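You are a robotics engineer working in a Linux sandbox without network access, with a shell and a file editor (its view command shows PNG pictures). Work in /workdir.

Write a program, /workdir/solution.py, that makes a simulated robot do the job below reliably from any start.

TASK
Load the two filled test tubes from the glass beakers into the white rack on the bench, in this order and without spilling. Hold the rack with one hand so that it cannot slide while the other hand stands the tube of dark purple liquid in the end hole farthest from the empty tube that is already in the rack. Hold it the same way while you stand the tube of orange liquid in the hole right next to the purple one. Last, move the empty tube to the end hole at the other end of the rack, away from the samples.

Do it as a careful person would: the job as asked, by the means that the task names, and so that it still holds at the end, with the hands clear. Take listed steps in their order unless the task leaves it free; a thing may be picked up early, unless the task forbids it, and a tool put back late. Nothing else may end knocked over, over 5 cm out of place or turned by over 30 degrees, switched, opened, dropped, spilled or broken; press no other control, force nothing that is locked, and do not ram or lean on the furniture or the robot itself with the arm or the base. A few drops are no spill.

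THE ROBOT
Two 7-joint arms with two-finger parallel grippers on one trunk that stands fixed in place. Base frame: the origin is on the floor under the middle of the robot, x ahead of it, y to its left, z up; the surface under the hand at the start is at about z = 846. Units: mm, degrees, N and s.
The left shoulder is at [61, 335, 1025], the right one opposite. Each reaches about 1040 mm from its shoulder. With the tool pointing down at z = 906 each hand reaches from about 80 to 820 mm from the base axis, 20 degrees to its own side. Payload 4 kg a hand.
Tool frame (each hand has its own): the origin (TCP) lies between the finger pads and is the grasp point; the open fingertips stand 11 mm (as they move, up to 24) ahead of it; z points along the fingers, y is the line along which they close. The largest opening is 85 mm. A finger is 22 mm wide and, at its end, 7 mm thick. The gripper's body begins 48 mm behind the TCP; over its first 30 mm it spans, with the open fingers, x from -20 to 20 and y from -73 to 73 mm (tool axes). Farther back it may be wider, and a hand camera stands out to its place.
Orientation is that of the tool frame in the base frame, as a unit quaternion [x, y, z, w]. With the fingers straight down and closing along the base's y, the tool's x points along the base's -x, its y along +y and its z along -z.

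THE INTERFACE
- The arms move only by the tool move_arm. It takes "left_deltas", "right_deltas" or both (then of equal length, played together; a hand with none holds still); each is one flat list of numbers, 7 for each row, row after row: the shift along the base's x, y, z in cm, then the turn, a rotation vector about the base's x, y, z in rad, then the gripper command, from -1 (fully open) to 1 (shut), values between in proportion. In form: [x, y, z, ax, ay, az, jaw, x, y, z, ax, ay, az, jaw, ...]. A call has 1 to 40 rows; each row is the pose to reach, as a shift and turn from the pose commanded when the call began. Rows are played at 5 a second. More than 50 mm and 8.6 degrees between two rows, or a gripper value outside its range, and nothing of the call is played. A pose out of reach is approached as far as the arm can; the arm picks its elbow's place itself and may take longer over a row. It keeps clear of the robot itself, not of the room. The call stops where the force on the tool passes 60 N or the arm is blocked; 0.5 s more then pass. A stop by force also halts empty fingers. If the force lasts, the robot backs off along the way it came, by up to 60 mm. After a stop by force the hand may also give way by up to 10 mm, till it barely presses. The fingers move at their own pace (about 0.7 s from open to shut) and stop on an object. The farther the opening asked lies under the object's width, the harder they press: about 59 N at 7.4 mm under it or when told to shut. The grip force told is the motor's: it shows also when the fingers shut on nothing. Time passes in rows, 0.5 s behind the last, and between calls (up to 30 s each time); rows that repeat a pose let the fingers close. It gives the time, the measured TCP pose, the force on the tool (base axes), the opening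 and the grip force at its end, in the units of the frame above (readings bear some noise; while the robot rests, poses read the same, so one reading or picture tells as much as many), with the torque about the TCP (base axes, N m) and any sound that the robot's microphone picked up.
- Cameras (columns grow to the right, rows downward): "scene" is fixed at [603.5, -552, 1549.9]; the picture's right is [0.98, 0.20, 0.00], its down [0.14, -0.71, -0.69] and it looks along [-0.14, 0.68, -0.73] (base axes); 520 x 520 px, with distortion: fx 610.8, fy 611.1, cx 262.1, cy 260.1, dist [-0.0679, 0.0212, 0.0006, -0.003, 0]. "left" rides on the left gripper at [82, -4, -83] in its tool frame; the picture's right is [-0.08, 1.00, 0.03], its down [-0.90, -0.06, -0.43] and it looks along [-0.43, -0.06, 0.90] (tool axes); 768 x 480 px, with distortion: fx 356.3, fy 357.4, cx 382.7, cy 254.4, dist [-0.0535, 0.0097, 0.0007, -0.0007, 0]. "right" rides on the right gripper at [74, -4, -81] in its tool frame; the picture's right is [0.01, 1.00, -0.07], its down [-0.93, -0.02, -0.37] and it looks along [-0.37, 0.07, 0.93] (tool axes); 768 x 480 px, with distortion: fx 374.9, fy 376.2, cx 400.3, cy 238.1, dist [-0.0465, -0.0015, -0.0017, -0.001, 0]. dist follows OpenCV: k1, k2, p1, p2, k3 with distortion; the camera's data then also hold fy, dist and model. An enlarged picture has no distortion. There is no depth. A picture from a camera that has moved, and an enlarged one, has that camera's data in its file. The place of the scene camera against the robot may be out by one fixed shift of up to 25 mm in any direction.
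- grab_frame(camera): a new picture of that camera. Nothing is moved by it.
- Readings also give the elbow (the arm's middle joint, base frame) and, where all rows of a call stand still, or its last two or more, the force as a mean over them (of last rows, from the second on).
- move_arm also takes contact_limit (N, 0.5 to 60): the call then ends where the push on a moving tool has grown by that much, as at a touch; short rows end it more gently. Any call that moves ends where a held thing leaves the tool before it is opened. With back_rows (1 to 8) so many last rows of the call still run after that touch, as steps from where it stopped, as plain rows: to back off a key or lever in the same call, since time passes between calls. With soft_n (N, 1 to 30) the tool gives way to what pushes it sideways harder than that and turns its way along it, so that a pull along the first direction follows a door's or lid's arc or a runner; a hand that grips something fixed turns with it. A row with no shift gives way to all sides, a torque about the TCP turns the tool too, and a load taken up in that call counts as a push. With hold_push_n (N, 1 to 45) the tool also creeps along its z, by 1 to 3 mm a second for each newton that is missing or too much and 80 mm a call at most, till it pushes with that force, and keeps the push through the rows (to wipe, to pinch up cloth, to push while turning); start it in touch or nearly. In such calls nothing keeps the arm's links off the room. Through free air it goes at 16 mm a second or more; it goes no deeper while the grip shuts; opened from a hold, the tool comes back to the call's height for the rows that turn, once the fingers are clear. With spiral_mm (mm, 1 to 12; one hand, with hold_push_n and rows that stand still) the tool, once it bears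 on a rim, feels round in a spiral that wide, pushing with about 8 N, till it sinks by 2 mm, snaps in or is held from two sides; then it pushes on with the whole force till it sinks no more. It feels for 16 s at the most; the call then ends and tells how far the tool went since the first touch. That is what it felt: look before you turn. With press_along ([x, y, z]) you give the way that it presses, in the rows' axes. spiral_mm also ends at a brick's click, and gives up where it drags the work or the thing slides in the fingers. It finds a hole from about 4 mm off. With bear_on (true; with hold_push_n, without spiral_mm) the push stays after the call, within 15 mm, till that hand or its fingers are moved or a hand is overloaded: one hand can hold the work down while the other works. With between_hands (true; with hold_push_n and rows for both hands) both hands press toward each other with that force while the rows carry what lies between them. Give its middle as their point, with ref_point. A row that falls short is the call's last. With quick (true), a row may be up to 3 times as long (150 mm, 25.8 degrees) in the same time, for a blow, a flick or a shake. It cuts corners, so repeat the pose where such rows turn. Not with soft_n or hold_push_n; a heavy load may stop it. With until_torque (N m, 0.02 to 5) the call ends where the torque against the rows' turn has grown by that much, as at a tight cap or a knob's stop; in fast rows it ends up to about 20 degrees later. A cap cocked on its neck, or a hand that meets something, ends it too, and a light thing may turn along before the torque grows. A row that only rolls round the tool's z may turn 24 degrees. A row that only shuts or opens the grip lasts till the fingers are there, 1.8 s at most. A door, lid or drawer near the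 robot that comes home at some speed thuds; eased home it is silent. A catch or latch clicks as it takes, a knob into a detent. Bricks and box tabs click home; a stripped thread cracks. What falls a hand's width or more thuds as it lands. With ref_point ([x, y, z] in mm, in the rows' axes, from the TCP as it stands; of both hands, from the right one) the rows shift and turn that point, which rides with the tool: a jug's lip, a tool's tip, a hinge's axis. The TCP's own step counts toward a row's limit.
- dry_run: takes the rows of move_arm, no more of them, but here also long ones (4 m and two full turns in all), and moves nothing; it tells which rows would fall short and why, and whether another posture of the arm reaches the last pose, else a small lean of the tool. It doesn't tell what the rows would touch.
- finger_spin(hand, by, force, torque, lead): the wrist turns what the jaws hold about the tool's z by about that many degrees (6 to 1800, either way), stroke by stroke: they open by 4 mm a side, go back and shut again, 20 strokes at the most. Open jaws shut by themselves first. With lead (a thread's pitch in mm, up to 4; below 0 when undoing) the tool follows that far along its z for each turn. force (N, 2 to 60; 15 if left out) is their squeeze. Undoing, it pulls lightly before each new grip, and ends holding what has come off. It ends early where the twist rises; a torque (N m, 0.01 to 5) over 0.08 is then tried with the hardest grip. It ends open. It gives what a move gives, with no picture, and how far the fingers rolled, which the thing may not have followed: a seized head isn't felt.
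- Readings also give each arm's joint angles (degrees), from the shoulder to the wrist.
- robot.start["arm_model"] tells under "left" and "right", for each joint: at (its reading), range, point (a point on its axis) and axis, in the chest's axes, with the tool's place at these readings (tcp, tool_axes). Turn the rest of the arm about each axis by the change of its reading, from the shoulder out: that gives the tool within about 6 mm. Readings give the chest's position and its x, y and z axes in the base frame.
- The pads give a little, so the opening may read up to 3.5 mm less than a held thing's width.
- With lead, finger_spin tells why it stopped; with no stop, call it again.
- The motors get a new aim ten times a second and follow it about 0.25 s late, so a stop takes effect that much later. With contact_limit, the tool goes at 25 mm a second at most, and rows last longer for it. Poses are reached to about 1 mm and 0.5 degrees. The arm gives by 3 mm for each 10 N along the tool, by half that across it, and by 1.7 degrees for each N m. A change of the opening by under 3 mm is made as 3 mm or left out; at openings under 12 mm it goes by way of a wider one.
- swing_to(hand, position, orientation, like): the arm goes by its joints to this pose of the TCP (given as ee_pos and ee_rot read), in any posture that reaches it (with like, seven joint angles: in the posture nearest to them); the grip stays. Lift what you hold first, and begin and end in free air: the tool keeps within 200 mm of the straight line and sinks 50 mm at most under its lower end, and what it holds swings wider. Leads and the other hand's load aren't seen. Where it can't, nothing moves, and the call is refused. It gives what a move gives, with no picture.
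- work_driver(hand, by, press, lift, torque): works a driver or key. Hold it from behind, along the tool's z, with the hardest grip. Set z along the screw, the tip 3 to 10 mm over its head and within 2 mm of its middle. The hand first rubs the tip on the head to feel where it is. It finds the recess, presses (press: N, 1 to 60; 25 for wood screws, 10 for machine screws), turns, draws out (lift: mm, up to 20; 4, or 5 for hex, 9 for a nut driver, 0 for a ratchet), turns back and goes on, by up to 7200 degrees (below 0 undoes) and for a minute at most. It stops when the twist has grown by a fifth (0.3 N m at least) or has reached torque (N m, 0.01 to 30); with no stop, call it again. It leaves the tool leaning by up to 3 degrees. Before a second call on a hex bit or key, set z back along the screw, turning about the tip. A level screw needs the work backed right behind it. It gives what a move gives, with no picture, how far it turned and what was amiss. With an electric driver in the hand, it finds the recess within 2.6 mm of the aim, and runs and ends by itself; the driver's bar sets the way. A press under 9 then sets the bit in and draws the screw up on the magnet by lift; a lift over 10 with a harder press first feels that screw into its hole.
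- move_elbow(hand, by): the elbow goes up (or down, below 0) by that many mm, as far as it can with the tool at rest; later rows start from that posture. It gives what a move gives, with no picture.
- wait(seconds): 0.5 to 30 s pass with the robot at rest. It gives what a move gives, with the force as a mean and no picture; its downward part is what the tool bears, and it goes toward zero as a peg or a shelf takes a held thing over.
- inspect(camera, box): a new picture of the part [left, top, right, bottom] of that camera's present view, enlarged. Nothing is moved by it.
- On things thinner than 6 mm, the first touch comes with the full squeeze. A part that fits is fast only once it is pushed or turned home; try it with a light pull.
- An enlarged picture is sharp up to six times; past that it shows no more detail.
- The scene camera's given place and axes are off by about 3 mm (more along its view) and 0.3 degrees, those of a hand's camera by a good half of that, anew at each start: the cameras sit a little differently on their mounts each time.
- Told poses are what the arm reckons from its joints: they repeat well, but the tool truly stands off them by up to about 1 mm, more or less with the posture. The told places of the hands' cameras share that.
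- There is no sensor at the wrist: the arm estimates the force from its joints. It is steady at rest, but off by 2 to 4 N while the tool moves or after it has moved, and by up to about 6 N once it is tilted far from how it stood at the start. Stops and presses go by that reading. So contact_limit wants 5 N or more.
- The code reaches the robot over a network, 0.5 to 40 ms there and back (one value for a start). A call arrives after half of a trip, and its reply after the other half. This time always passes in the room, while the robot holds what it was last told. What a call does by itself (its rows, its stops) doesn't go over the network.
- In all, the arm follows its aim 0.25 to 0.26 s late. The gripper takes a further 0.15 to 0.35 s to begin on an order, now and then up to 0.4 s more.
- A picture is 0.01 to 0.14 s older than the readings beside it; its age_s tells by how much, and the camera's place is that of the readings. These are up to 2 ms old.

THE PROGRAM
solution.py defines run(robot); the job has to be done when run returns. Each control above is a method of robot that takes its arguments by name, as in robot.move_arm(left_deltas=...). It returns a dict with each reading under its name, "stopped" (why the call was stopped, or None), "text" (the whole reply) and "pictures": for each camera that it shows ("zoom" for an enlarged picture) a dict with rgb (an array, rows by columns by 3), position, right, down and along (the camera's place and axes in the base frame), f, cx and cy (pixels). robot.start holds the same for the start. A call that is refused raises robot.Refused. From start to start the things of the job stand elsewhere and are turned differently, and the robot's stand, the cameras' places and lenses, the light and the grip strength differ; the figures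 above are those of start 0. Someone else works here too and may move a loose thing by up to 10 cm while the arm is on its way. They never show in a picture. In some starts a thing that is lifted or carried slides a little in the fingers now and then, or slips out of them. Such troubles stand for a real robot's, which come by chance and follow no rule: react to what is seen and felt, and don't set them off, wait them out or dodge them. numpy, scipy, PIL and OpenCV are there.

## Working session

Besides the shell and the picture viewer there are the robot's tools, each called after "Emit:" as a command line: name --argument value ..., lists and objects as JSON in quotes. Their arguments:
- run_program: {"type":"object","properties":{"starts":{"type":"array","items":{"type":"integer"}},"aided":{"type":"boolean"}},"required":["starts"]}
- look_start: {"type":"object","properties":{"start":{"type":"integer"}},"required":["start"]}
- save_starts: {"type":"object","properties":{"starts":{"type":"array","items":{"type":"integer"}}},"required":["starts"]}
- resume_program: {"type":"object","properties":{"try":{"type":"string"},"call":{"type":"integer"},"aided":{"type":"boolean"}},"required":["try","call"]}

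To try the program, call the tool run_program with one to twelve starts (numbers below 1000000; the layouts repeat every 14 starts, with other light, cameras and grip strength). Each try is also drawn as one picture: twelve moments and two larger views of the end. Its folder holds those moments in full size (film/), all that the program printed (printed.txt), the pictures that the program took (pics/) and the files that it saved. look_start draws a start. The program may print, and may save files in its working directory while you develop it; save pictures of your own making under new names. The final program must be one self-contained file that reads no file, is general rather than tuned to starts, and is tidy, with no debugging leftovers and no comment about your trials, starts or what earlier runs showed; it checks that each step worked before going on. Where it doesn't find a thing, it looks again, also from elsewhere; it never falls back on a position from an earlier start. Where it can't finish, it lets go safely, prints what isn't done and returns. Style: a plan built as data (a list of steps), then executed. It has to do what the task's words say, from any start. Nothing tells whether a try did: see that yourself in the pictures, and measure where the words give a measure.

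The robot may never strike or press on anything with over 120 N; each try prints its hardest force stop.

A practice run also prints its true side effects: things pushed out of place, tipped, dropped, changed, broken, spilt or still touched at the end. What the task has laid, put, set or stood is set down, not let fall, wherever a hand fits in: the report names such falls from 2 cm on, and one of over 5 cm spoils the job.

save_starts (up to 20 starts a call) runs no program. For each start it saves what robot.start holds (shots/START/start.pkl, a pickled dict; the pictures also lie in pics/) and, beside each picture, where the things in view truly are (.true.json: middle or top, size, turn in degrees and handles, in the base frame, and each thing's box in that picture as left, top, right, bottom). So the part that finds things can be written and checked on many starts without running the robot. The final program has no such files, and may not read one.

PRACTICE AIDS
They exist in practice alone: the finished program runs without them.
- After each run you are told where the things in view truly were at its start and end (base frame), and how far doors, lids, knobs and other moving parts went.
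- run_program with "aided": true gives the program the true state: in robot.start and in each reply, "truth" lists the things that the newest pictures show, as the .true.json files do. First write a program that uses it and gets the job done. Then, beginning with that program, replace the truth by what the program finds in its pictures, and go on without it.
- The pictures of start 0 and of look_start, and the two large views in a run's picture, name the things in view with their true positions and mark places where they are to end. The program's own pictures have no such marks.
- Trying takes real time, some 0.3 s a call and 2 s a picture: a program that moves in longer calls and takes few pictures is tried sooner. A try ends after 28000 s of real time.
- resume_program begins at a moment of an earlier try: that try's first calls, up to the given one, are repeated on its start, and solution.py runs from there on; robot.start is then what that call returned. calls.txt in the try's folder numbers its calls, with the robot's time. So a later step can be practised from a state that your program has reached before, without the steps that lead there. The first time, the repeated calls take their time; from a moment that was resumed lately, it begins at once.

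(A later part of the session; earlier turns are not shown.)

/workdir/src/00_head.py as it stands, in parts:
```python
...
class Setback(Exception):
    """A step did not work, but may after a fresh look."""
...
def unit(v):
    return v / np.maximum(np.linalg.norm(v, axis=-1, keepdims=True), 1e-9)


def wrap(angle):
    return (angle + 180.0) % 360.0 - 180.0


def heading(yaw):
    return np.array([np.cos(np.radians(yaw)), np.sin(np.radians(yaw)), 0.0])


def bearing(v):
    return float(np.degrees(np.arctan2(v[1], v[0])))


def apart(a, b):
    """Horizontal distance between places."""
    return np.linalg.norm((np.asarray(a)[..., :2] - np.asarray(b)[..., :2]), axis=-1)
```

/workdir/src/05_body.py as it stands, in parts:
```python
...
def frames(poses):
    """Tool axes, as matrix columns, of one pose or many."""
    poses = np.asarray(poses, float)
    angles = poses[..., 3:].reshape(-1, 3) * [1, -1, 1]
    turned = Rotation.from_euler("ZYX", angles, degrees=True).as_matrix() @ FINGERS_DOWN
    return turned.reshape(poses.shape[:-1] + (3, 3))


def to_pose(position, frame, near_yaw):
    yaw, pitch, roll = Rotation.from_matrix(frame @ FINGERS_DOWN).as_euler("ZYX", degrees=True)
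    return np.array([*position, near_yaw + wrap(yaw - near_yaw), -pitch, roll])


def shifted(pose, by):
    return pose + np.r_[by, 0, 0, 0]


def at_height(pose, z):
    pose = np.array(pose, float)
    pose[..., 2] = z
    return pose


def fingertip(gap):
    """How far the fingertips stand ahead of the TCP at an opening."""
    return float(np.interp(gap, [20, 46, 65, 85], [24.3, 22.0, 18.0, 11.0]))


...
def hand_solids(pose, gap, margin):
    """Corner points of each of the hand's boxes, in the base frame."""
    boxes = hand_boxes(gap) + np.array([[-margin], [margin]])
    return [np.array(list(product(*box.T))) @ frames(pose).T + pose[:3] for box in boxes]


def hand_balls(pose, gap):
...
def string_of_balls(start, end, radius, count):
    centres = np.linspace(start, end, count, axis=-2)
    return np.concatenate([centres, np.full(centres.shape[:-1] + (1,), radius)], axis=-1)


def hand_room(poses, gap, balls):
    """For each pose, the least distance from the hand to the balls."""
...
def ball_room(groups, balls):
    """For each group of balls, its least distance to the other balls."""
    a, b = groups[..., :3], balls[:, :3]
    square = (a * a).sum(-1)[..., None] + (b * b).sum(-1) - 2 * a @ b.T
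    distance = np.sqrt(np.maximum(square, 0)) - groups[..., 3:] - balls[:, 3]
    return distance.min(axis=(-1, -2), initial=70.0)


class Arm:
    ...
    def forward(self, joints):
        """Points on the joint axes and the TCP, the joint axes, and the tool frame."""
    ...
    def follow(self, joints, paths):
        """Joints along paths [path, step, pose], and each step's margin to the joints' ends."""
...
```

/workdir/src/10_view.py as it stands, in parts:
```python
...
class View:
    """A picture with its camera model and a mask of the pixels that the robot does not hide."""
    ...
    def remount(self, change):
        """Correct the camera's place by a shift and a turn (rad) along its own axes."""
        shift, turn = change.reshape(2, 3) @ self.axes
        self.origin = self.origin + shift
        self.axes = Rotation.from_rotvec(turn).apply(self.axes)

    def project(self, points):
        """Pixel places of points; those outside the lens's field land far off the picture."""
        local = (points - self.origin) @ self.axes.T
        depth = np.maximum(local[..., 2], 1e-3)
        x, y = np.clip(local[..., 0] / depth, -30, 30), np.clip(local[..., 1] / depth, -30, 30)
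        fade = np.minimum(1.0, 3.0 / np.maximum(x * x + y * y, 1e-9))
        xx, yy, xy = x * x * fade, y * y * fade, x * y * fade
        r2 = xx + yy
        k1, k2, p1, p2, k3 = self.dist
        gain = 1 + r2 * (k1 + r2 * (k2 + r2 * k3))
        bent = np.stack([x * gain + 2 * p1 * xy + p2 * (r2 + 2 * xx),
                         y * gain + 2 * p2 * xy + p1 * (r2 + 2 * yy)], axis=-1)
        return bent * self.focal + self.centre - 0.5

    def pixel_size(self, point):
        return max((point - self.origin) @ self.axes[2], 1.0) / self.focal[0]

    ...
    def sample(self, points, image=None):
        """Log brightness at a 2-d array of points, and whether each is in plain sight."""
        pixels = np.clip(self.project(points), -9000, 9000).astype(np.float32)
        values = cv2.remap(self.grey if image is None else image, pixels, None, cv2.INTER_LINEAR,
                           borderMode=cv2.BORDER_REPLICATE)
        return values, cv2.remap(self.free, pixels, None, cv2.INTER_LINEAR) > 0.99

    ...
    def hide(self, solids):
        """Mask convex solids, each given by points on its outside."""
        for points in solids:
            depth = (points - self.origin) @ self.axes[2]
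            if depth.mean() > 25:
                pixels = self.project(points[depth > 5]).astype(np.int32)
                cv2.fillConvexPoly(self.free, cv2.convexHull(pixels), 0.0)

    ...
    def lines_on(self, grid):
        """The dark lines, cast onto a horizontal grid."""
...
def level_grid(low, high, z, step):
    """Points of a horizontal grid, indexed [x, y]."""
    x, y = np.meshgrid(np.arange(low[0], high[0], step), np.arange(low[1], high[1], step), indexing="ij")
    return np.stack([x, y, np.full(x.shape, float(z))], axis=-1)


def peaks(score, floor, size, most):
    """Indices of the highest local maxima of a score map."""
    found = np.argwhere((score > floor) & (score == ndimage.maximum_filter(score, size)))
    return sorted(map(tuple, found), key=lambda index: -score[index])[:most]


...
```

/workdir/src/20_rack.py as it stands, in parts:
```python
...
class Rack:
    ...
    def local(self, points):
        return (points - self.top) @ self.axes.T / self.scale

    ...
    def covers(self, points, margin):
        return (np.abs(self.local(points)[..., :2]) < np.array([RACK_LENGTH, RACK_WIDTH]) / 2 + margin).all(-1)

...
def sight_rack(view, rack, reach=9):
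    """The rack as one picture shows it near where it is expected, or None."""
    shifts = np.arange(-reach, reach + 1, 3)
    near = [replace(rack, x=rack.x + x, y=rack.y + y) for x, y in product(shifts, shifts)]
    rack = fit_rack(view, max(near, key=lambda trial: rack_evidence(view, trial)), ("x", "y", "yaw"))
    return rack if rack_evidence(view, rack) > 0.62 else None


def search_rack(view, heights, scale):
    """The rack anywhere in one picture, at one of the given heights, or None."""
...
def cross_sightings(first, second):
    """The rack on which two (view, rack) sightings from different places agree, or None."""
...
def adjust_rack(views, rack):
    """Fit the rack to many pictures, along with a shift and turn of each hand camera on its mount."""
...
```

View /workdir/dev/m0.png

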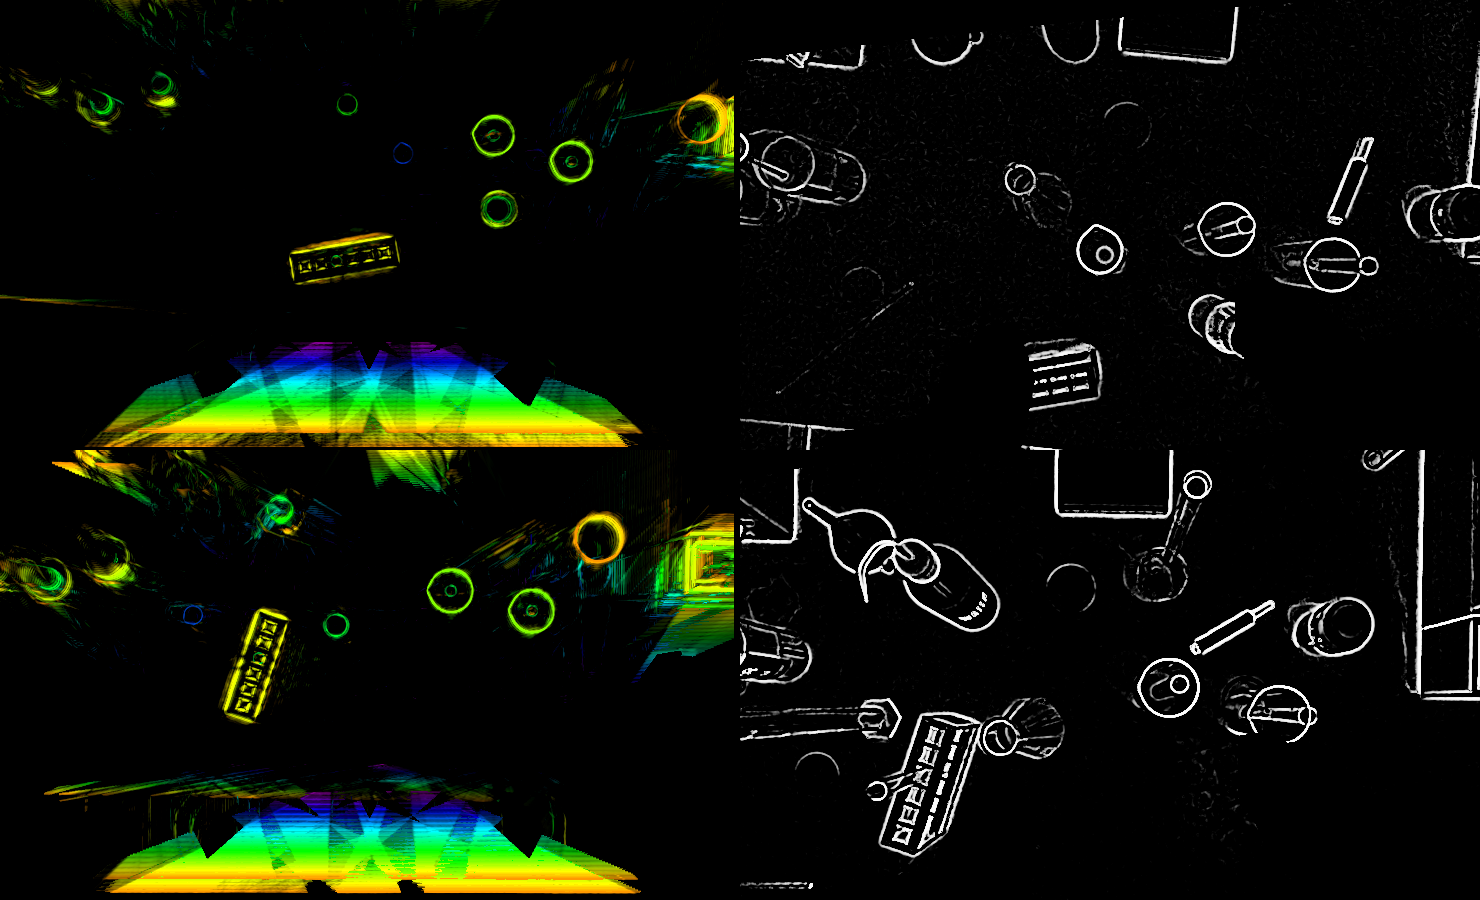

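```bash
cd /workdir; sed -i 's/ + self.centre - 0.5/ + self.centre/' src/10_view.py
cat > src/30_tubes.py <<'EOF'
# ---------------------------------------------------------------- tubes, beakers and other things

@dataclass(frozen=True)
class Tube:
    """The middle of a tube's mouth, the direction from its tip to its mouth, and its scale."""

    mouth: np.ndarray
    axis: np.ndarray
    scale: float

    @property
    def tip(self):
        return self.mouth - self.axis * TUBE_LENGTH * self.scale

    def in_tool(self, pose):
        return Tube((self.mouth - pose[:3]) @ frames(pose), self.axis @ frames(pose), self.scale)

    def from_tool(self, poses):
        return Tube(poses[..., :3] + frames(poses) @ self.mouth, frames(poses) @ self.axis, self.scale)

    def balls(self, count=16):
        radius = TUBE_RADIUS * self.scale
        return string_of_balls(self.tip + self.axis * radius, self.mouth - self.axis * 3, radius + 0.5, count)


@dataclass(frozen=True)
class Beaker:
    rim: np.ndarray
    radius: float

    def balls(self):
        ring = self.rim + self.radius * np.array([heading(yaw) for yaw in range(0, 360, 12)])
        wall = np.concatenate([ring, ring[::2] - 30 * UP, ring[::2] - 60 * UP])
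        return np.c_[wall, np.full(len(wall), 2.0)]


def ring_scores(field, radius, step, doubt):
    """How well summed dark lines form a ring about each point of their grid, up to 1."""
    span = np.arange(-int(radius / step) - 3, int(radius / step) + 4) * step
    x, y = np.meshgrid(span, span, indexing="ij")
    band = np.exp(-0.5 * ((np.hypot(x, y) - radius) / max(0.5 * step, 0.35)) ** 2)
    angle, band = 2 * np.arctan2(y, x), band / band.sum()
    cosine, sine, sight = (cv2.filter2D(field[..., i], -1, kernel, borderType=cv2.BORDER_CONSTANT)
                           for i, kernel in enumerate((band * np.cos(angle), band * np.sin(angle), band)))
    return (cosine + sine) / (sight + doubt)


def find_rings(views, area, heights, radii, step, floor):
    """Level rings that the pictures agree on, best first: (score, middle, radius)."""
    found = []
    for z in heights:
        grid = level_grid(*area, z, step)
        field = sum(view.lines_on(grid) for view in views)
        for radius in radii:
            score = ring_scores(field, radius, step, doubt=0.15 * len(views))
            found += [(score[index], grid[index], radius) for index in peaks(score, floor, 7, 10)]
    rings = []
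    for ring in sorted(found, key=lambda ring: -ring[0]):
        if all(apart(ring[1], other[1]) > 1.7 * ring[2] for other in rings):
            rings.append(ring)
    return rings


def around(point, reach):
    return point[:2] - reach, point[:2] + reach


def sight_mouth(view, expected, scale, reach):
    """The tube's mouth that one picture shows near where it is expected, or None."""
    radius = MOUTH_RADIUS * scale
    rings = find_rings([view], around(expected, reach + 14), [expected[2]],
                       radius * np.array([0.96, 1.0, 1.04]), 0.4, floor=0.35)
    return next((middle for _, middle, _ in rings if apart(middle, expected) < reach), None)


def find_mouths(views, rack):
    """Mouths of all tubes that stand upright."""
    rings = find_rings(views, WORK_AREA, rack.mouth_height + np.arange(-4, 3, 2),
                       [MOUTH_RADIUS * rack.scale], 1.0, floor=0.3)
    return [np.r_[middle[:2], rack.mouth_height] for _, middle, _ in rings]


def find_beakers(views, rack):
    rings = find_rings(views, WORK_AREA, rack.bench + np.arange(72, 125, 4), np.arange(26, 44, 1.5), 2.0, 0.3)
    return [Beaker(middle, radius) for _, middle, radius in rings]


def liquid_tint(views, tube):
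    """How much darker the foot of a tube is than what lies beside it, in log red, green and blue."""
    tints = []
    column = tube.tip + np.linspace(12, LIQUID_HEIGHT - 10, 12)[:, None] * tube.axis * tube.scale
    for view in views:
        across = np.cross(tube.axis, unit(column[6] - view.origin))
        colours, seen = view.sample(column[:, None] + np.outer([-3, 0, 3, -14, 14], unit(across)), view.rgb)
        if seen.all() and np.linalg.norm(across) > 0.35:
            tints.append(np.median(colours[:, 3:], axis=(0, 1)) - np.median(colours[:, :3], axis=(0, 1)))
    return np.median(tints, axis=0) if tints else np.zeros(3)


def find_clutter(views, rack, beakers):
    """Everything else that stands on the bench, as columns of balls under edges that the pictures agree on."""
    grid = level_grid(*WORK_AREA, 0, 1.5)
    tops = np.zeros(grid.shape[:2], np.float32)
    for height in range(32, 320, 3):
        grid[..., 2] = rack.bench + height
        field = cv2.GaussianBlur(sum(view.lines_on(grid) for view in views), None, 0.6)
        lines = field[..., :2] / (field[..., 2:] + 1.5)
        edge = (np.hypot(lines[..., 0], lines[..., 1]) > 0.33) & (field[..., 2] > 2.5)
        lines *= edge[..., None]
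        mean = cv2.blur(np.dstack([lines, np.hypot(lines[..., 0], lines[..., 1])]), (21, 21))
        tops[edge & (mean[..., 2] - np.hypot(mean[..., 0], mean[..., 1]) > 0.015)] = height
    tops[rack.covers(grid, 12)] = 0
    for beaker in beakers:
        tops[apart(grid, beaker.rim) < beaker.radius + 12] = 0
    balls, cell = [], 12
    tops = ndimage.maximum_filter(tops, cell)[cell // 2::cell, cell // 2::cell]
    for point, top in zip(grid[cell // 2::cell, cell // 2::cell][tops > 0], tops[tops > 0]):
        balls += [[*point[:2], rack.bench + top - drop, min(8 + drop / 8, 18)] for drop in np.arange(8, top, 30)]
    return np.array(balls).reshape(-1, 4)


EOF
cat > src/40_plan.py <<'EOF'
# ---------------------------------------------------------------- choosing grasps and routes
# Choices are ranked by a cost; one that reaches BLOCKED would collide or is out of reach.

BLOCKED = 50.0
GRIP_DEPTH = 21.0
TUBE_GAP, RELEASE_GAP, RACK_GAP = 44.0, 32.0, 74.0
HOVER = 18.0
READY_JOINTS = [10.0, 0.0, 0.0, 80.0, 0.0, 80.0, 0.0]


def squeeze(room, wanted, least):
    """The cost of having less room than wanted."""
    return np.clip(1 - room / wanted, 0, 2) ** 2 + BLOCKED * (room < least)


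@dataclass(frozen=True)
class Obstacles:
    """Balls for the job's own things (known closely), for other things, and for the robot."""

    things: np.ndarray
    clutter: np.ndarray
    robot: np.ndarray

    def robot_cost(self, poses, gap, arms):
        return squeeze(np.minimum(hand_room(poses, gap, self.robot), ball_room(arms, self.robot) - 10), 45, 10)

    def room_cost(self, poses, gap, arms):
        clutter = np.minimum(hand_room(poses, gap, self.clutter), ball_room(arms, self.clutter))
        things = np.minimum(hand_room(poses, gap, self.things), ball_room(arms, self.things) - 15)
        return 2 * squeeze(clutter, 40, 2) + 2 * squeeze(things, 6, 0)

    def load_cost(self, tubes):
        balls = tubes.balls(10)
        return (3 * squeeze(ball_room(balls, self.clutter), 40, 2) + squeeze(ball_room(balls, self.robot), 35, 3)
                + 2 * squeeze(ball_room(balls, self.things), 25, 1))


@dataclass(frozen=True)
class Grip:
    """How a hand takes a tube: its tilt, and how far ahead of the pads' middle the tube lies."""

    tilt: float
    lead: float

    def pose(self, tube, yaw):
        """The tool's pose that has this grip on a tube."""
        lean = Rotation.align_vectors([tube.axis], [UP])[0].as_matrix()
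        frame = lean @ frames([0, 0, 0, yaw, self.tilt, 0])
        pads = tube.mouth - GRIP_DEPTH * tube.axis - self.lead * lean @ heading(yaw)
        return to_pose(pads - frame[:, 2] * (fingertip(20) - PAD_LENGTH / 2), frame, yaw)


GRIPS = [Grip(tilt, lead) for tilt in (12, 20, 28, 36, 46) for lead in (0, 4, -4)]


class Stances:
    """Poses that an arm could come down to from a given rise above them, with the cost of each."""

    def __init__(self, arm, poses, rise, gap, obstacles):
        self.poses, self.gap = np.array(poses), gap
        self.raised = shifted(self.poses, rise * UP)
        points, _, tool = arm.forward(np.array([READY_JOINTS]))
        ready = to_pose(points[0, 7], tool[0], 0)
        paths = np.concatenate([np.linspace(ready, self.raised, 14, axis=1),
                                np.linspace(self.raised, self.poses, 4, axis=1)], axis=1)
        joints, margins = arm.follow(READY_JOINTS, paths)
        self.arms = arm.balls(joints[:, -1])
        self.cost = 1.5 * squeeze(margins.min(axis=1), 25, 3)
        able = self.cost < BLOCKED
        if able.any():
            self.cost[able] += obstacles.room_cost(self.poses[able], gap, self.arms[able])

    def cost_beside(self, obstacles):
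        """The costs with the rest of the robot in the way, too."""
        cost, able = self.cost.copy(), self.cost < BLOCKED
        if able.any():
            cost[able] += np.maximum(*(obstacles.robot_cost(poses[able], self.gap, self.arms[able])
                                       for poses in (self.poses, self.raised)))
        return cost


def outward_yaw(arm, point, yaw):
    """The same yaw, counted within half a turn of the way from the shoulder to a point."""
    outward = bearing(point - arm.shoulder)
    return outward + wrap(yaw - outward)


class Transfer:
    """The ways for one arm to take a tube from where it is to where it should stand."""

    def __init__(self, arm, tube, lift, goal, rack, obstacles):
        self.goal, self.lift = goal, lift
        self.rise = (RACK_HEIGHT - RACK_FLOOR) * rack.scale + HOVER
        self.pick_yaws = bearing(tube.mouth - arm.shoulder) + np.arange(-100, 101, 20)
        self.place_yaws = outward_yaw(arm, goal.mouth, rack.yaw + np.arange(0, 360, 15))
        self.picks = Stances(arm, [grip.pose(tube, yaw) for grip in GRIPS for yaw in self.pick_yaws],
                             lift, TUBE_GAP, obstacles)
        self.places = Stances(arm, [grip.pose(goal, yaw) for grip in GRIPS for yaw in self.place_yaws],
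                              self.rise, RELEASE_GAP, obstacles)
        for stances in (self.picks, self.places):
            room = hand_room(stances.poses, 2 * TUBE_RADIUS * rack.scale - 4, obstacles.things)
            stances.cost += 2 * squeeze(room, 5, -1.5)

    def ranked(self, obstacles, count):
        """The best ways: (cost, grip, pose at the pick, pose with the tube in its hole)."""
        picks = self.picks.cost_beside(obstacles).reshape(len(GRIPS), -1, 1)
        places = self.places.cost_beside(obstacles).reshape(len(GRIPS), 1, -1)
        liking = np.array([0.02 * abs(grip.lead) + 0.0003 * (grip.tilt - 24) ** 2 for grip in GRIPS])
        turn = 0.1 * ((self.pick_yaws[:, None] - self.place_yaws) / 90) ** 2
        cost = picks + places + turn + liking[:, None, None]
        best = zip(*np.unravel_index(np.argsort(cost, axis=None)[:count], cost.shape))
        return [(cost[g, a, b], GRIPS[g], GRIPS[g].pose(self.goal, self.place_yaws[b]),
                 self.picks.poses[g * len(self.pick_yaws) + a]) for g, a, b in best]


def rack_grasps(arm, rack):
    """Poses that clamp one end of the rack across its width, and how much each is disliked."""
    poses, dislike = [], []
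    for end, tilt in product((1, -1), (10, 20, 30, 40, 50, 60, 68, -15, -25, -35, -45, -55)):
        inward = rack.yaw + (180 if end > 0 else 0)
        pose = np.r_[rack.top, outward_yaw(arm, rack.top, inward + (180 if tilt < 0 else 0)), tilt, 0]
        pads = rack.place([end * (RACK_LENGTH / 2 - 5), 0, -11])
        pose[:3] = pads - frames(pose)[:, 2] * (fingertip(RACK_WIDTH) - PAD_LENGTH / 2)
        poses.append(pose)
        dislike.append(0.5 * (tilt < 0) + 0.0003 * (abs(tilt) - 30) ** 2)
    return np.array(poses), np.array(dislike)


def detours(start, goal, bench):
    """Routes from one pose to another, as corner poses: straight, higher up and to either side."""
    way, routes = bearing(goal - start), []
    last_leg = min(70.0, 0.3 * apart(start, goal) + 5)
    for level, raise_start, raise_goal, side, entry in product(
            bench + np.array([0, 250, 310, 370, 440]), (0, 1), (0, 1), (0, 80, -80, 170, -170), (0, 75, -75)):
        first, second = start + 0.4 * (goal - start), start + 0.85 * (goal - start)
        first[:3] += side * heading(way + 90)
        second[:2] = goal[:2] - last_leg * heading(way + entry)[:2]
        route = np.array([start, start, first, second, goal, goal])
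        route[1:5, 2] = np.maximum(route[1:5, 2], level * np.array([raise_start, 1, 1, raise_goal]))
        routes.append(route)
    return np.unique(routes, axis=0)


def resample(route, count=None, step=None):
    """Evenly spaced poses along a route's corners, without its first pose; a degree counts as 4 mm."""
    legs = np.maximum(np.linalg.norm(np.diff(route[:, :3], axis=0), axis=1),
                      4 * np.linalg.norm(np.diff(route[:, 3:], axis=0), axis=1))
    along = np.r_[0, np.cumsum(legs + 1e-6)]
    count = count or int(np.ceil(along[-1] / step))
    return np.array([np.interp(np.linspace(0, along[-1], count + 1)[1:], along, values) for values in route.T]).T


def best_route(arm, joints, start, goal, gap, load, obstacles, bench):
    """The cheapest route: (cost, corner poses, joint angles at its end)."""
    routes = detours(start, goal, bench)
    paths = np.array([resample(route, count=36) for route in routes])
    track, margins = arm.follow(joints, paths)
    length = np.linalg.norm(np.diff(routes[..., :3], axis=1), axis=2).sum(axis=1)
    base = length / 600 + squeeze(margins[:, 2:].min(axis=1), 15, 1)
    best = (np.inf, None, None)
    for i in np.argsort(base):
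        if base[i] >= min(best[0], BLOCKED):
            break
        cost = base[i]
        if load is not None:
            carried = obstacles.load_cost(load.from_tool(resample(routes[i], step=8)))
            cost += carried.sum() / 6 + BLOCKED * (carried.max() >= BLOCKED)
        if cost < best[0]:
            arms = arm.balls(track[i])
            tight = obstacles.room_cost(paths[i], gap, arms) + obstacles.robot_cost(paths[i], gap, arms)
            cost += tight.mean() + tight[1:].max() - min(max(tight[0], tight[-1]), BLOCKED / 10) * (tight.max() < BLOCKED)
        if cost < best[0]:
            best = (cost, routes[i], track[i, -1])
    return best


EOF
cat > src/50_robot.py <<'EOF'
# ---------------------------------------------------------------- driving the robot

PLINTH = [np.array(list(product((-60, 185), (y, y + 60), (800, 900))), float) for y in range(-480, 480, 60)]


class Rig:
    """The robot's controls in terms of poses, openings and masked pictures."""

    def __init__(self, robot):
        self.robot = robot
        self.readings = robot.start
        self.arms = {hand: Arm(robot.start, hand) for hand in HANDS}
        self.aim = {hand: np.zeros(6) for hand in HANDS}
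        self.aim = {hand: self.pose(hand) for hand in HANDS}
        self.opening = dict.fromkeys(HANDS, FULL_GAP)
        self.mounts = {hand: np.zeros(6) for hand in HANDS}

    def pose(self, hand):
        frame = Rotation.from_quat(self.readings[f"{hand}_ee_rot"]).as_matrix()
        return to_pose(self.readings[f"{hand}_ee_pos"], frame, self.aim[hand][3])

    def gap(self, hand):
        return self.readings[f"{hand}_finger_gap"]

    def joints(self, hand):
        return np.array(self.readings[f"{hand}_joint angles"], float)

    def balls(self, hand):
        """An arm and its hand as they stand now, with the trunk."""
        return np.concatenate([hand_balls(self.pose(hand), self.gap(hand)),
                               self.arms[hand].balls(self.joints(hand))[0], TRUNK])

    def play(self, paths, **options):
        """Play equally long lists of poses, one for each moving hand; tells why it stopped, or None."""
        for first in range(0, len(next(iter(paths.values()))), 40):
            parts = {hand: np.array(path[first:first + 40]) for hand, path in paths.items()}
            for hand, poses in parts.items():
                turns = Rotation.from_matrix(frames(poses) @ frames(self.aim[hand]).T).as_rotvec()
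                jaws = np.full(len(poses), 1 - 2 * self.opening[hand] / FULL_GAP)
                rows = np.c_[(poses[:, :3] - self.aim[hand][:3]) / 10, turns, jaws]
                options[f"{hand}_deltas"] = rows.ravel().tolist()
            self.readings = self.robot.move_arm(**options)
            for hand, poses in parts.items():
                self.aim[hand] = poses[-1]
                lag = self.pose(hand) - poses[-1]
                arrived = not self.readings["stopped"] and np.abs(lag).max() < 3
                self.aim[hand] = poses[-1] + lag * (0.5 if arrived else 1.0)
            if self.readings["stopped"]:
                return self.readings["stopped"]
        return None

    def move(self, hand, *corners, step=28.0, **options):
        return self.play({hand: resample(np.array([self.aim[hand], *corners]), step=step)}, **options)

    def move_together(self, goals):
        routes = {hand: np.array([self.aim[hand], goal]) for hand, goal in goals.items()}
        count = max(len(resample(route, step=32.0)) for route in routes.values())
        return self.play({hand: resample(route, count=count) for hand, route in routes.items()})

    def settle(self, hand, pose):
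        """Go to a nearby pose and work off what is left of the error."""
        for _ in range(4):
            self.move(hand, pose, step=8.0)
            if np.abs((self.pose(hand) - pose) * [1, 1, 0.5, 3, 3, 3]).max() < 0.7:
                break

    def swing(self, hand, pose):
        """Go to a pose by the joints, ending with the elbow up and the wrist mid-range."""
        self.readings = self.robot.swing_to(
            hand=hand, position=pose[:3].tolist(), like=READY_JOINTS,
            orientation=Rotation.from_matrix(frames(pose)).as_quat().tolist())
        self.aim[hand] = pose
        self.aim[hand] = self.pose(hand)

    def set_jaws(self, hand, opening):
        self.opening[hand] = opening
        self.play({hand: [self.aim[hand]] * 3})
        return self.gap(hand)

    def look(self, camera):
        view = View(self.robot.grab_frame(camera=camera)["pictures"][camera], camera)
        if camera in HANDS:
            view.remount(self.mounts[camera])
        return self.masked(view)

    def masked(self, view):
        view.hide(PLINTH)
        for hand in HANDS:
            view.hide(hand_solids(self.pose(hand), self.gap(hand), 1.0 if hand == view.camera else 5.0))
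        return view


EOF
cat > src/60_job.py <<'EOF'
# ---------------------------------------------------------------- the job

SAFE_HEIGHT = 1230.0
SURVEY_RISE = 355.0
# Where the hands look from, in pairs: x, y, yaw and tilt of the left and of the right hand.
STATIONS = [((400, 230, -10, 28), (370, -190, 12, 28)),
            ((340, 90, -35, 36), (400, -340, -15, 42)),
            ((530, 60, 10, 30), (520, -340, 30, 28)),
            ((600, 220, -50, 28), (610, -190, 50, 28)),
            ((540, 350, -5, 28), (580, -50, 5, 32)),
            ((420, 330, 30, 40), (440, -70, 45, 42))]
GOAL_HOLES = {"purple": 0, "orange": 1, "empty": HOLES - 1}


def station_poses(station, z):
    return {hand: np.array([x, y, z, yaw, tilt, 0.0]) for hand, (x, y, yaw, tilt) in zip(HANDS, station)}


class Job:
    """What is known of the bench, and the steps that the plan is made of."""

    def __init__(self, robot):
        self.rig = Rig(robot)
        self.rack = None
        self.tubes = {}
        self.beakers = []
        self.clutter = np.zeros((0, 4))
        self.holder = None
        self.loads = dict.fromkeys(HANDS)

    # -- what is where

    def obstacles(self, hand, without=()):
        things = [tube.balls() for name, tube in self.tubes.items() if name not in without]
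        things += [beaker.balls() for beaker in self.beakers]
        things += [] if "rack" in without else [self.rack.balls()]
        return Obstacles(np.concatenate(things), self.clutter, self.rig.balls(OTHER[hand]))

    def seat(self, hole):
        """A tube as it stands in a hole."""
        return Tube(np.r_[self.rack.hole(hole)[:2], self.rack.mouth_height], UP, self.rack.scale)

    def transfer(self, hand, name):
        tube = self.tubes[name]
        edge = max([self.rack.z] + [beaker.rim[2] for beaker in self.beakers if apart(beaker.rim, tube.tip) < 45])
        obstacles = self.obstacles(hand, without=(name,))
        earlier = [self.seat(hole).balls() for hole in GOAL_HOLES.values() if hole < GOAL_HOLES[name]]
        obstacles = replace(obstacles, things=np.concatenate([obstacles.things, *earlier]))
        return Transfer(self.rig.arms[hand], tube, edge + 22 - tube.tip[2], self.seat(GOAL_HOLES[name]),
                        self.rack, obstacles)

    def travel(self, hand, goal, without=()):
        """Take a hand, with what it holds, to a pose by a clear route."""
        rig = self.rig
        cost, route, _ = best_route(rig.arms[hand], rig.joints(hand), rig.aim[hand], goal, rig.gap(hand),
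                                    self.loads[hand], self.obstacles(hand, without), self.rack.bench)
        note('route',hand,cost,route)
        if cost >= BLOCKED:
            raise Setback(f"there is no clear route for the {hand} hand")
        stopped = rig.move(hand, *route[1:], step=20.0 if self.loads[hand] else 28.0)
        if stopped or np.abs(rig.pose(hand) - goal).max() > 6:
            raise Setback(f"the {hand} hand did not arrive: {stopped}")

    # -- steps

    def get_ready(self):
        rig = self.rig
        rig.move_together({hand: at_height(rig.aim[hand], SAFE_HEIGHT) for hand in HANDS})
        for hand, pose in station_poses(STATIONS[0], SAFE_HEIGHT).items():
            rig.swing(hand, shifted(pose, [0, 50 * SIDE[hand], 0]))

    def find_rack(self):
        """Look from high up until two pictures agree on the rack, which also tells the bench's height."""
        sightings = []
        for station in STATIONS:
            self.rig.move_together(station_poses(station, SAFE_HEIGHT))
            for hand in HANDS:
                view = self.rig.look(hand)
                seen = search_rack(view, view.origin[2] - np.geomspace(310, 660, 20), 1.0)
                if seen:
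                    self.rack = next(filter(None, (cross_sightings((view, seen), other) for other in sightings)), None)
                    if self.rack:
                        return
                    sightings.append((view, seen))
        raise Setback("the rack was not found")

    def survey(self):
        rig, views = self.rig, []
        for station in STATIONS:
            rig.move_together(station_poses(station, self.rack.bench + SURVEY_RISE))
            views += [rig.look(hand) for hand in HANDS]
        self.rack, mounts = adjust_rack(views, self.rack)
        for view in views:
            view.remount(mounts[view.camera])
        rig.mounts = mounts
        self.beakers = find_beakers(views, self.rack)
        tubes = [Tube(mouth, UP, self.rack.scale) for mouth in find_mouths(views, self.rack)]
        racked = [tube for tube in tubes if self.rack.covers(tube.mouth, 0)]
        filled = [tube for tube in tubes if any(apart(tube.mouth, b.rim) < b.radius for b in self.beakers)]
        tints = [liquid_tint(views, tube) for tube in filled]
        note('survey',self.rack,mounts,self.beakers,[t.mouth for t in tubes],tints)
        if len(racked) != 1 or len(filled) != 2:
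            raise Setback("the tubes were not found")
        order = np.argsort([tint[2] - tint[0] for tint in tints])
        self.tubes = {"purple": filled[order[0]], "orange": filled[order[1]], "empty": racked[0]}
        self.beakers = [b for b in self.beakers if any(apart(tube.mouth, b.rim) < b.radius for tube in filled)]
        if self.rack.local(racked[0].mouth)[0] < 0:
            self.rack = replace(self.rack, yaw=self.rack.yaw + 180)
        self.clutter = find_clutter(views, self.rack, self.beakers)

    def hold_rack(self):
        rig, options = self.rig, []
        for holder in HANDS:
            worker = OTHER[holder]
            transfers = [self.transfer(worker, name) for name in ("purple", "orange")]
            poses, dislike = rack_grasps(rig.arms[holder], self.rack)
            obstacles = self.obstacles(holder, without=("rack",))
            lanes = [string_of_balls(self.rack.hole(hole) + 25 * UP, self.rack.hole(hole) + 180 * UP, 14, 12) for hole in (0, 1)]
            obstacles = replace(obstacles, things=np.concatenate([obstacles.things, *lanes]), robot=TRUNK)
            stances = Stances(rig.arms[holder], poses, 70, RACK_GAP, obstacles)
            for pose, arm, cost in zip(poses, stances.arms, stances.cost_beside(obstacles) + dislike):
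                if cost < BLOCKED:
                    beside = replace(obstacles, robot=np.concatenate([hand_balls(pose, RACK_WIDTH), arm, TRUNK]))
                    ways = [transfer.ranked(beside, 1)[0][0] for transfer in transfers]
                    options.append((cost + sum(ways), holder, pose, cost, ways))
        options.sort(key=lambda option: option[0])
        note('holds',*options[:4])
        cost, hand, grasp = options[0][:3]
        if cost >= BLOCKED:
            raise Setback("there is no room to hold the rack")
        self.park(OTHER[hand])
        rig.opening[hand] = RACK_GAP
        self.travel(hand, shifted(grasp, 70 * UP))
        seen = sight_rack(rig.look(hand), self.rack)
        note('seen',seen)
        if not seen:
            raise Setback("the rack is not where it was")
        grasp = grasp + np.r_[seen.place(self.rack.local(grasp[:3])) - grasp[:3], seen.yaw - self.rack.yaw, 0, 0]
        rig.settle(hand, shifted(grasp, 45 * UP))
        if rig.move(hand, grasp, step=5.0, contact_limit=12):
            raise Setback("the hand met something on its way to the rack")
        rig.settle(hand, grasp)
        width = RACK_WIDTH * self.rack.scale
        if abs(rig.set_jaws(hand, width - 6) - width) > 4:
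            raise Setback("the rack is not in the grip")
        self.holder = hand

    def park(self, hand):
        self.travel(hand, np.array([380, 330 * SIDE[hand], self.rack.bench + SURVEY_RISE, 0, 25, 0.0]))

    def let_go_of_rack(self):
        hand, self.holder = self.holder, None
        self.rig.set_jaws(hand, RACK_GAP)
        self.rig.move(hand, shifted(self.rig.aim[hand], 70 * UP), step=12.0)
        self.park(hand)

    def stand_tube(self, name):
        rig, ways = self.rig, []
        for hand in HANDS:
            if hand != self.holder:
                transfer = self.transfer(hand, name)
                ways += [(*way, hand, transfer) for way in transfer.ranked(self.obstacles(hand), 3)]
        cost, grip, place, pick, hand, transfer = min(ways, key=lambda way: way[0])
        note('way',name,cost,grip,pick,place,hand)
        if cost >= BLOCKED:
            raise Setback(f"there is no room to move the {name} tube")
        tube = self.tubes[name]
        rig.opening[hand] = TUBE_GAP
        self.travel(hand, shifted(pick, 65 * UP))
        mouth = sight_mouth(rig.look(hand), tube.mouth, tube.scale, 12)
        note('mouth',mouth,tube.mouth)
        if mouth is None:
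            raise Setback(f"the {name} tube is not where it was")
        tube = replace(tube, mouth=mouth)
        pick = grip.pose(tube, pick[3])
        rig.move(hand, shifted(pick, 50 * UP), step=10.0)
        if rig.move(hand, pick, step=5.0, contact_limit=8):
            raise Setback("the hand met something on its way to the tube")
        rig.settle(hand, pick)
        note('mouth2',sight_mouth(rig.look(hand), tube.mouth, tube.scale, 6))
        if abs(rig.set_jaws(hand, 0.0) - 2 * TUBE_RADIUS * tube.scale) > 4:
            raise Setback("the tube is not in the grip")
        rig.look(hand)
        held = tube.in_tool(rig.pose(hand))
        self.loads[hand] = held = Tube(held.mouth * [1, 0, 1], unit(held.axis * [1, 0, 1]), held.scale)
        del self.tubes[name]
        if rig.move(hand, shifted(pick, transfer.lift * UP), step=12.0):
            raise Setback("lift stopped")
        self.travel(hand, shifted(place, transfer.rise * UP))
        seen = sight_rack(rig.look(hand), self.rack)
        note('seen',seen)
        rig.look(OTHER[hand])
        extra(self, hand)
        hole = (seen or self.rack).hole(GOAL_HOLES[name])
        hover = shifted(place, hole + HOVER * UP - held.from_tool(place).tip)
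        rig.settle(hand, hover)
        rig.move(hand, shifted(hover, -(transfer.rise + 6) * UP), step=4.0, contact_limit=8)
        short = held.from_tool(rig.pose(hand)).mouth[2] - self.rack.mouth_height
        note('short',short)
        if short > 12:
            raise Setback("the tube did not go in")
        rig.set_jaws(hand, RELEASE_GAP)
        self.loads[hand] = None
        self.tubes[name] = self.seat(GOAL_HOLES[name])
        rig.move(hand, shifted(rig.aim[hand], 65 * UP), step=12.0)
        note('placed',sight_mouth(rig.look(hand), self.tubes[name].mouth, tube.scale, 9), self.tubes[name].mouth)


PLAN = [
    ("raise the hands", Job.get_ready, ()),
    ("find the rack", Job.find_rack, ()),
    ("find the tubes", Job.survey, ()),
    ("hold the rack", Job.hold_rack, ()),
    ("stand the purple tube in the far end hole", Job.stand_tube, ("purple",)),
    ("stand the orange tube next to it", Job.stand_tube, ("orange",)),
    ("let go of the rack", Job.let_go_of_rack, ()),
    ("move the empty tube to the other end hole", Job.stand_tube, ("empty",)),
]


def run(robot):
    job = Job(robot)
    for title, step, arguments in PLAN:
        try:
            note('==',title)
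            step(job, *arguments)
        except Setback as e:
            note('FAIL',e); print("not done:", title, e)
            for c in ('left','right','scene'): job.rig.look(c)
            return
EOF
cat > dev/hooks.py <<'EOF'
import pickle as _pk, time as _time, re as _re
np.set_printoptions(precision=2,suppress=True,linewidth=250)
_n=[0]
def note(*a):
    s=' '.join(str(x) for x in a).replace('np.float64','').replace('array','').replace('\n',' ')
    s=_re.sub(r'(\.\d\d\d)\d+',r'\1',_re.sub(r' +',' ',s))
    open('log.txt','a').write(s+'\n')
def _truth(o):
    return [(t['name'][-4:],*[int(c) for c in t['centre']],t['tilt'])+((t['yaw'],) if 'rack' in t['name'] else ()) for t in o.get('truth',[]) if t['name'].startswith('test tube')]
class _Spy:
    def __init__(s,r): s._r=r; s.start=r.start; s.Refused=r.Refused; s.last=r.start; s.tr=[]
    def __getattr__(s,name):
        f=getattr(s._r,name)
        def g(**kw):
            _n[0]+=1
            try: o=f(**kw)
            except s.Refused as e: note('  #',_n[0],name,'REFUSED',e); raise
            if 'time' in o: s.last=o
            tr=_truth(o); ch=[t for t in tr if t not in s.tr]; s.tr=tr or s.tr
            hs=[h for h in HANDS if h+'_deltas' in kw or kw.get('hand')==h]
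            note('  #',_n[0],name,kw.get('camera',''),o.get('time',''),*[(h[0],o[h+'_ee_pos'],o[h+'_finger_gap'],o[h+'_force']) for h in hs if 'time' in o],o.get('stopped') or '',ch or '',
                 *[l for l in o['text'].split('\n') if not _re.match('(left|right)[_ ][efwj]|time|chest|taken|stopped|[0-9.]+ times',l)])
            if name in('grab_frame','inspect'):
                with open('looks.pkl','ab') as fh: _pk.dump((_n[0],list(o['pictures'])[0],{k:v for k,v in s.last.items() if k not in('pictures','truth','text')},o.get('truth')),fh)
            return o
        return g
_run=run
def run(robot):
    _pk.dump({k:v for k,v in robot.start.items() if k!='pictures'},open('start.pkl','wb'))
    t=_time.process_time(); _run(_Spy(robot)); note('cpu',_time.process_time()-t)
def extra(job,hand):
    v=View(job.rig.robot.start['pictures']['scene'],'scene'); c=v.project(job.rack.top+30*UP); r=130/v.pixel_size(job.rack.top)
    job.rig.robot.inspect(camera='scene',box=[int(x) for x in np.clip([c[0]-r,c[1]-r,c[0]+r,c[1]+r],0,519)])
EOF
cat > dev/build.sh <<'EOF'
cd /workdir; cat src/*.py > solution.py; [ "$1" = final ] || cat dev/hooks.py >> solution.py; python3 -c "import solution"
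EOF
sh dev/build.sh
```

```text
(no output)
```

Emit:
run_program --starts '[3,9]' --aided true

```text
start 3: the program ran to its end; ended at 155 s after 102 calls; force stops 0; side effects: none; picture: runs/006_start3/film.png
truly, at the start (base frame, mm): test tube rack middle [478.0, 67.0, 883.0], turned 81.0 degrees; test tube middle [625.0, 16.0, 926.0], turned -86.0 degrees; first rack hole top [468.0, 0.0, 848.0], turned 81.0 degrees; test tube middle [602.0, -122.0, 926.0], turned -86.0 degrees; second rack hole top [472.0, 27.0, 848.0], turned 81.0 degrees; test tube middle [480.0, 80.0, 927.0], turned 81.0 degrees; sixth rack hole top [489.0, 134.0, 848.0], turned 81.0 degrees; cap middle [477.0, 341.0, 978.0], turned -153.0 degrees; lab bottle middle [477.0, 341.0, 915.0], turned -153.0 degrees; measuring flask middle [541.0, -308.0, 951.0], turned -95.0 degrees; lab beaker middle [602.0, -120.0, 891.0], turned -86.0 degrees; conical flask middle [579.0, 179.0, 914.0], turned -130.0 degrees; lab beaker middle [625.0, 18.0, 891.0], turned -86.0 degrees; dial middle [716.0, -215.0, 898.0], turned to 0.0 degrees (shut 0.0, open 355.0); marker middle [711.0, -107.0, 852.0], turned 42.0 degrees; kitchen timer middle [716.0, -215.0, 863.0], turned -99.0 degrees
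truly, at the end (base frame, mm): test tube rack middle [478.0, 67.0, 883.0], turned 81.0 degrees; test tube middle [468.0, -1.0, 927.0], turned -95.0 degrees; first rack hole top [468.0, 0.0, 848.0], turned 81.0 degrees; test tube middle [471.0, 26.0, 927.0], turned -106.0 degrees; second rack hole top [472.0, 27.0, 848.0], turned 81.0 degrees; test tube middle [488.0, 134.0, 927.0], turned 84.0 degrees; sixth rack hole top [489.0, 134.0, 848.0], turned 81.0 degrees; conical flask middle [579.0, 179.0, 914.0], turned -130.0 degrees; cap middle [477.0, 341.0, 978.0], turned -153.0 degrees; lab beaker middle [625.0, 18.0, 891.0], turned -86.0 degrees; lab bottle middle [477.0, 341.0, 915.0], turned -153.0 degrees; lab beaker middle [602.0, -120.0, 891.0], turned -86.0 degrees; measuring flask middle [541.0, -308.0, 951.0], turned -95.0 degrees; marker middle [711.0, -107.0, 852.0], turned 42.0 degrees; marker cap middle [748.0, -147.0, 852.0], turned 43.0 degrees; dial middle [716.0, -215.0, 898.0], turned to 0.0 degrees (shut 0.0, open 355.0)
truly, parts that move: dial turns from 0 (shut) to 355 (open) degrees: 0 at the start, 0 to 0 on the way, 0 at the end; distiller power switch turns from 0 (shut) to 50 (open) degrees: -0 at the start, -0 to -0 on the way, -0 at the end; first heat key slides from 0 (shut) to 2 (open) mm: -0 at the start, -0 to -0 on the way, -0 at the end; stop volume dial turns from 0 (shut) to 120 (open) degrees: 0 at the start, 0 to 0 on the way, 0 at the end

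start 9: the program ran to its end; ended at 165 s after 99 calls; force stops 0; side effects: none; picture: runs/006_start9/film.png
truly, at the start (base frame, mm): test tube rack middle [555.0, 129.0, 874.0], turned -99.0 degrees; test tube middle [644.0, -28.0, 918.0], turned -90.0 degrees; first rack hole top [566.0, 196.0, 839.0], turned -99.0 degrees; test tube middle [613.0, -165.0, 918.0], turned -90.0 degrees; second rack hole top [561.0, 169.0, 839.0], turned -99.0 degrees; test tube middle [553.0, 115.0, 918.0], turned -99.0 degrees; sixth rack hole top [544.0, 61.0, 839.0], turned -99.0 degrees; lab beaker middle [613.0, -163.0, 882.0], turned -90.0 degrees; lab beaker middle [644.0, -26.0, 882.0], turned -90.0 degrees; conical flask middle [696.0, 188.0, 908.0], turned -77.0 degrees; dial middle [650.0, -358.0, 887.0], turned to 0.0 degrees (shut 0.0, open 355.0); marker middle [739.0, -145.0, 843.0], turned 75.0 degrees; measuring cylinder middle [794.0, -58.0, 974.0], turned 127.0 degrees; kitchen timer middle [650.0, -358.0, 854.0], turned -97.0 degrees; distiller power switch middle [685.0, -453.0, 933.0], turned to -0.0 degrees (shut 0.0, open 50.0)
truly, at the end (base frame, mm): test tube rack middle [555.0, 128.0, 874.0], turned -99.0 degrees; test tube middle [565.0, 198.0, 918.0], turned -96.0 degrees; first rack hole top [565.0, 196.0, 839.0], turned -99.0 degrees; test tube middle [561.0, 171.0, 918.0], turned -76.0 degrees; second rack hole top [561.0, 169.0, 839.0], turned -99.0 degrees; test tube middle [545.0, 59.0, 918.0], turned -97.0 degrees; sixth rack hole top [544.0, 61.0, 839.0], turned -99.0 degrees; lab beaker middle [644.0, -26.0, 882.0], turned -90.0 degrees; conical flask middle [696.0, 188.0, 908.0], turned -77.0 degrees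; lab beaker middle [613.0, -163.0, 882.0], turned -90.0 degrees; measuring cylinder middle [794.0, -58.0, 974.0], turned 127.0 degrees; marker middle [739.0, -145.0, 843.0], turned 75.0 degrees; wash bottle middle [838.0, 186.0, 942.0], turned 61.0 degrees; marker cap middle [792.0, -159.0, 843.0], turned 75.0 degrees; stirring rod middle [363.0, 587.0, 838.0], turned -100.0 degrees
truly, parts that move: dial turns from 0 (shut) to 355 (open) degrees: 0 at the start, 0 to 0 on the way, 0 at the end; distiller power switch turns from 0 (shut) to 50 (open) degrees: -0 at the start, -0 to -0 on the way, -0 at the end; first heat key slides from 0 (shut) to 2 (open) mm: -0 at the start, -0 to -0 on the way, -0 at the end; stop volume dial turns from 0 (shut) to 120 (open) degrees: 0 at the start, 0 to 0 on the way, 0 at the end
```

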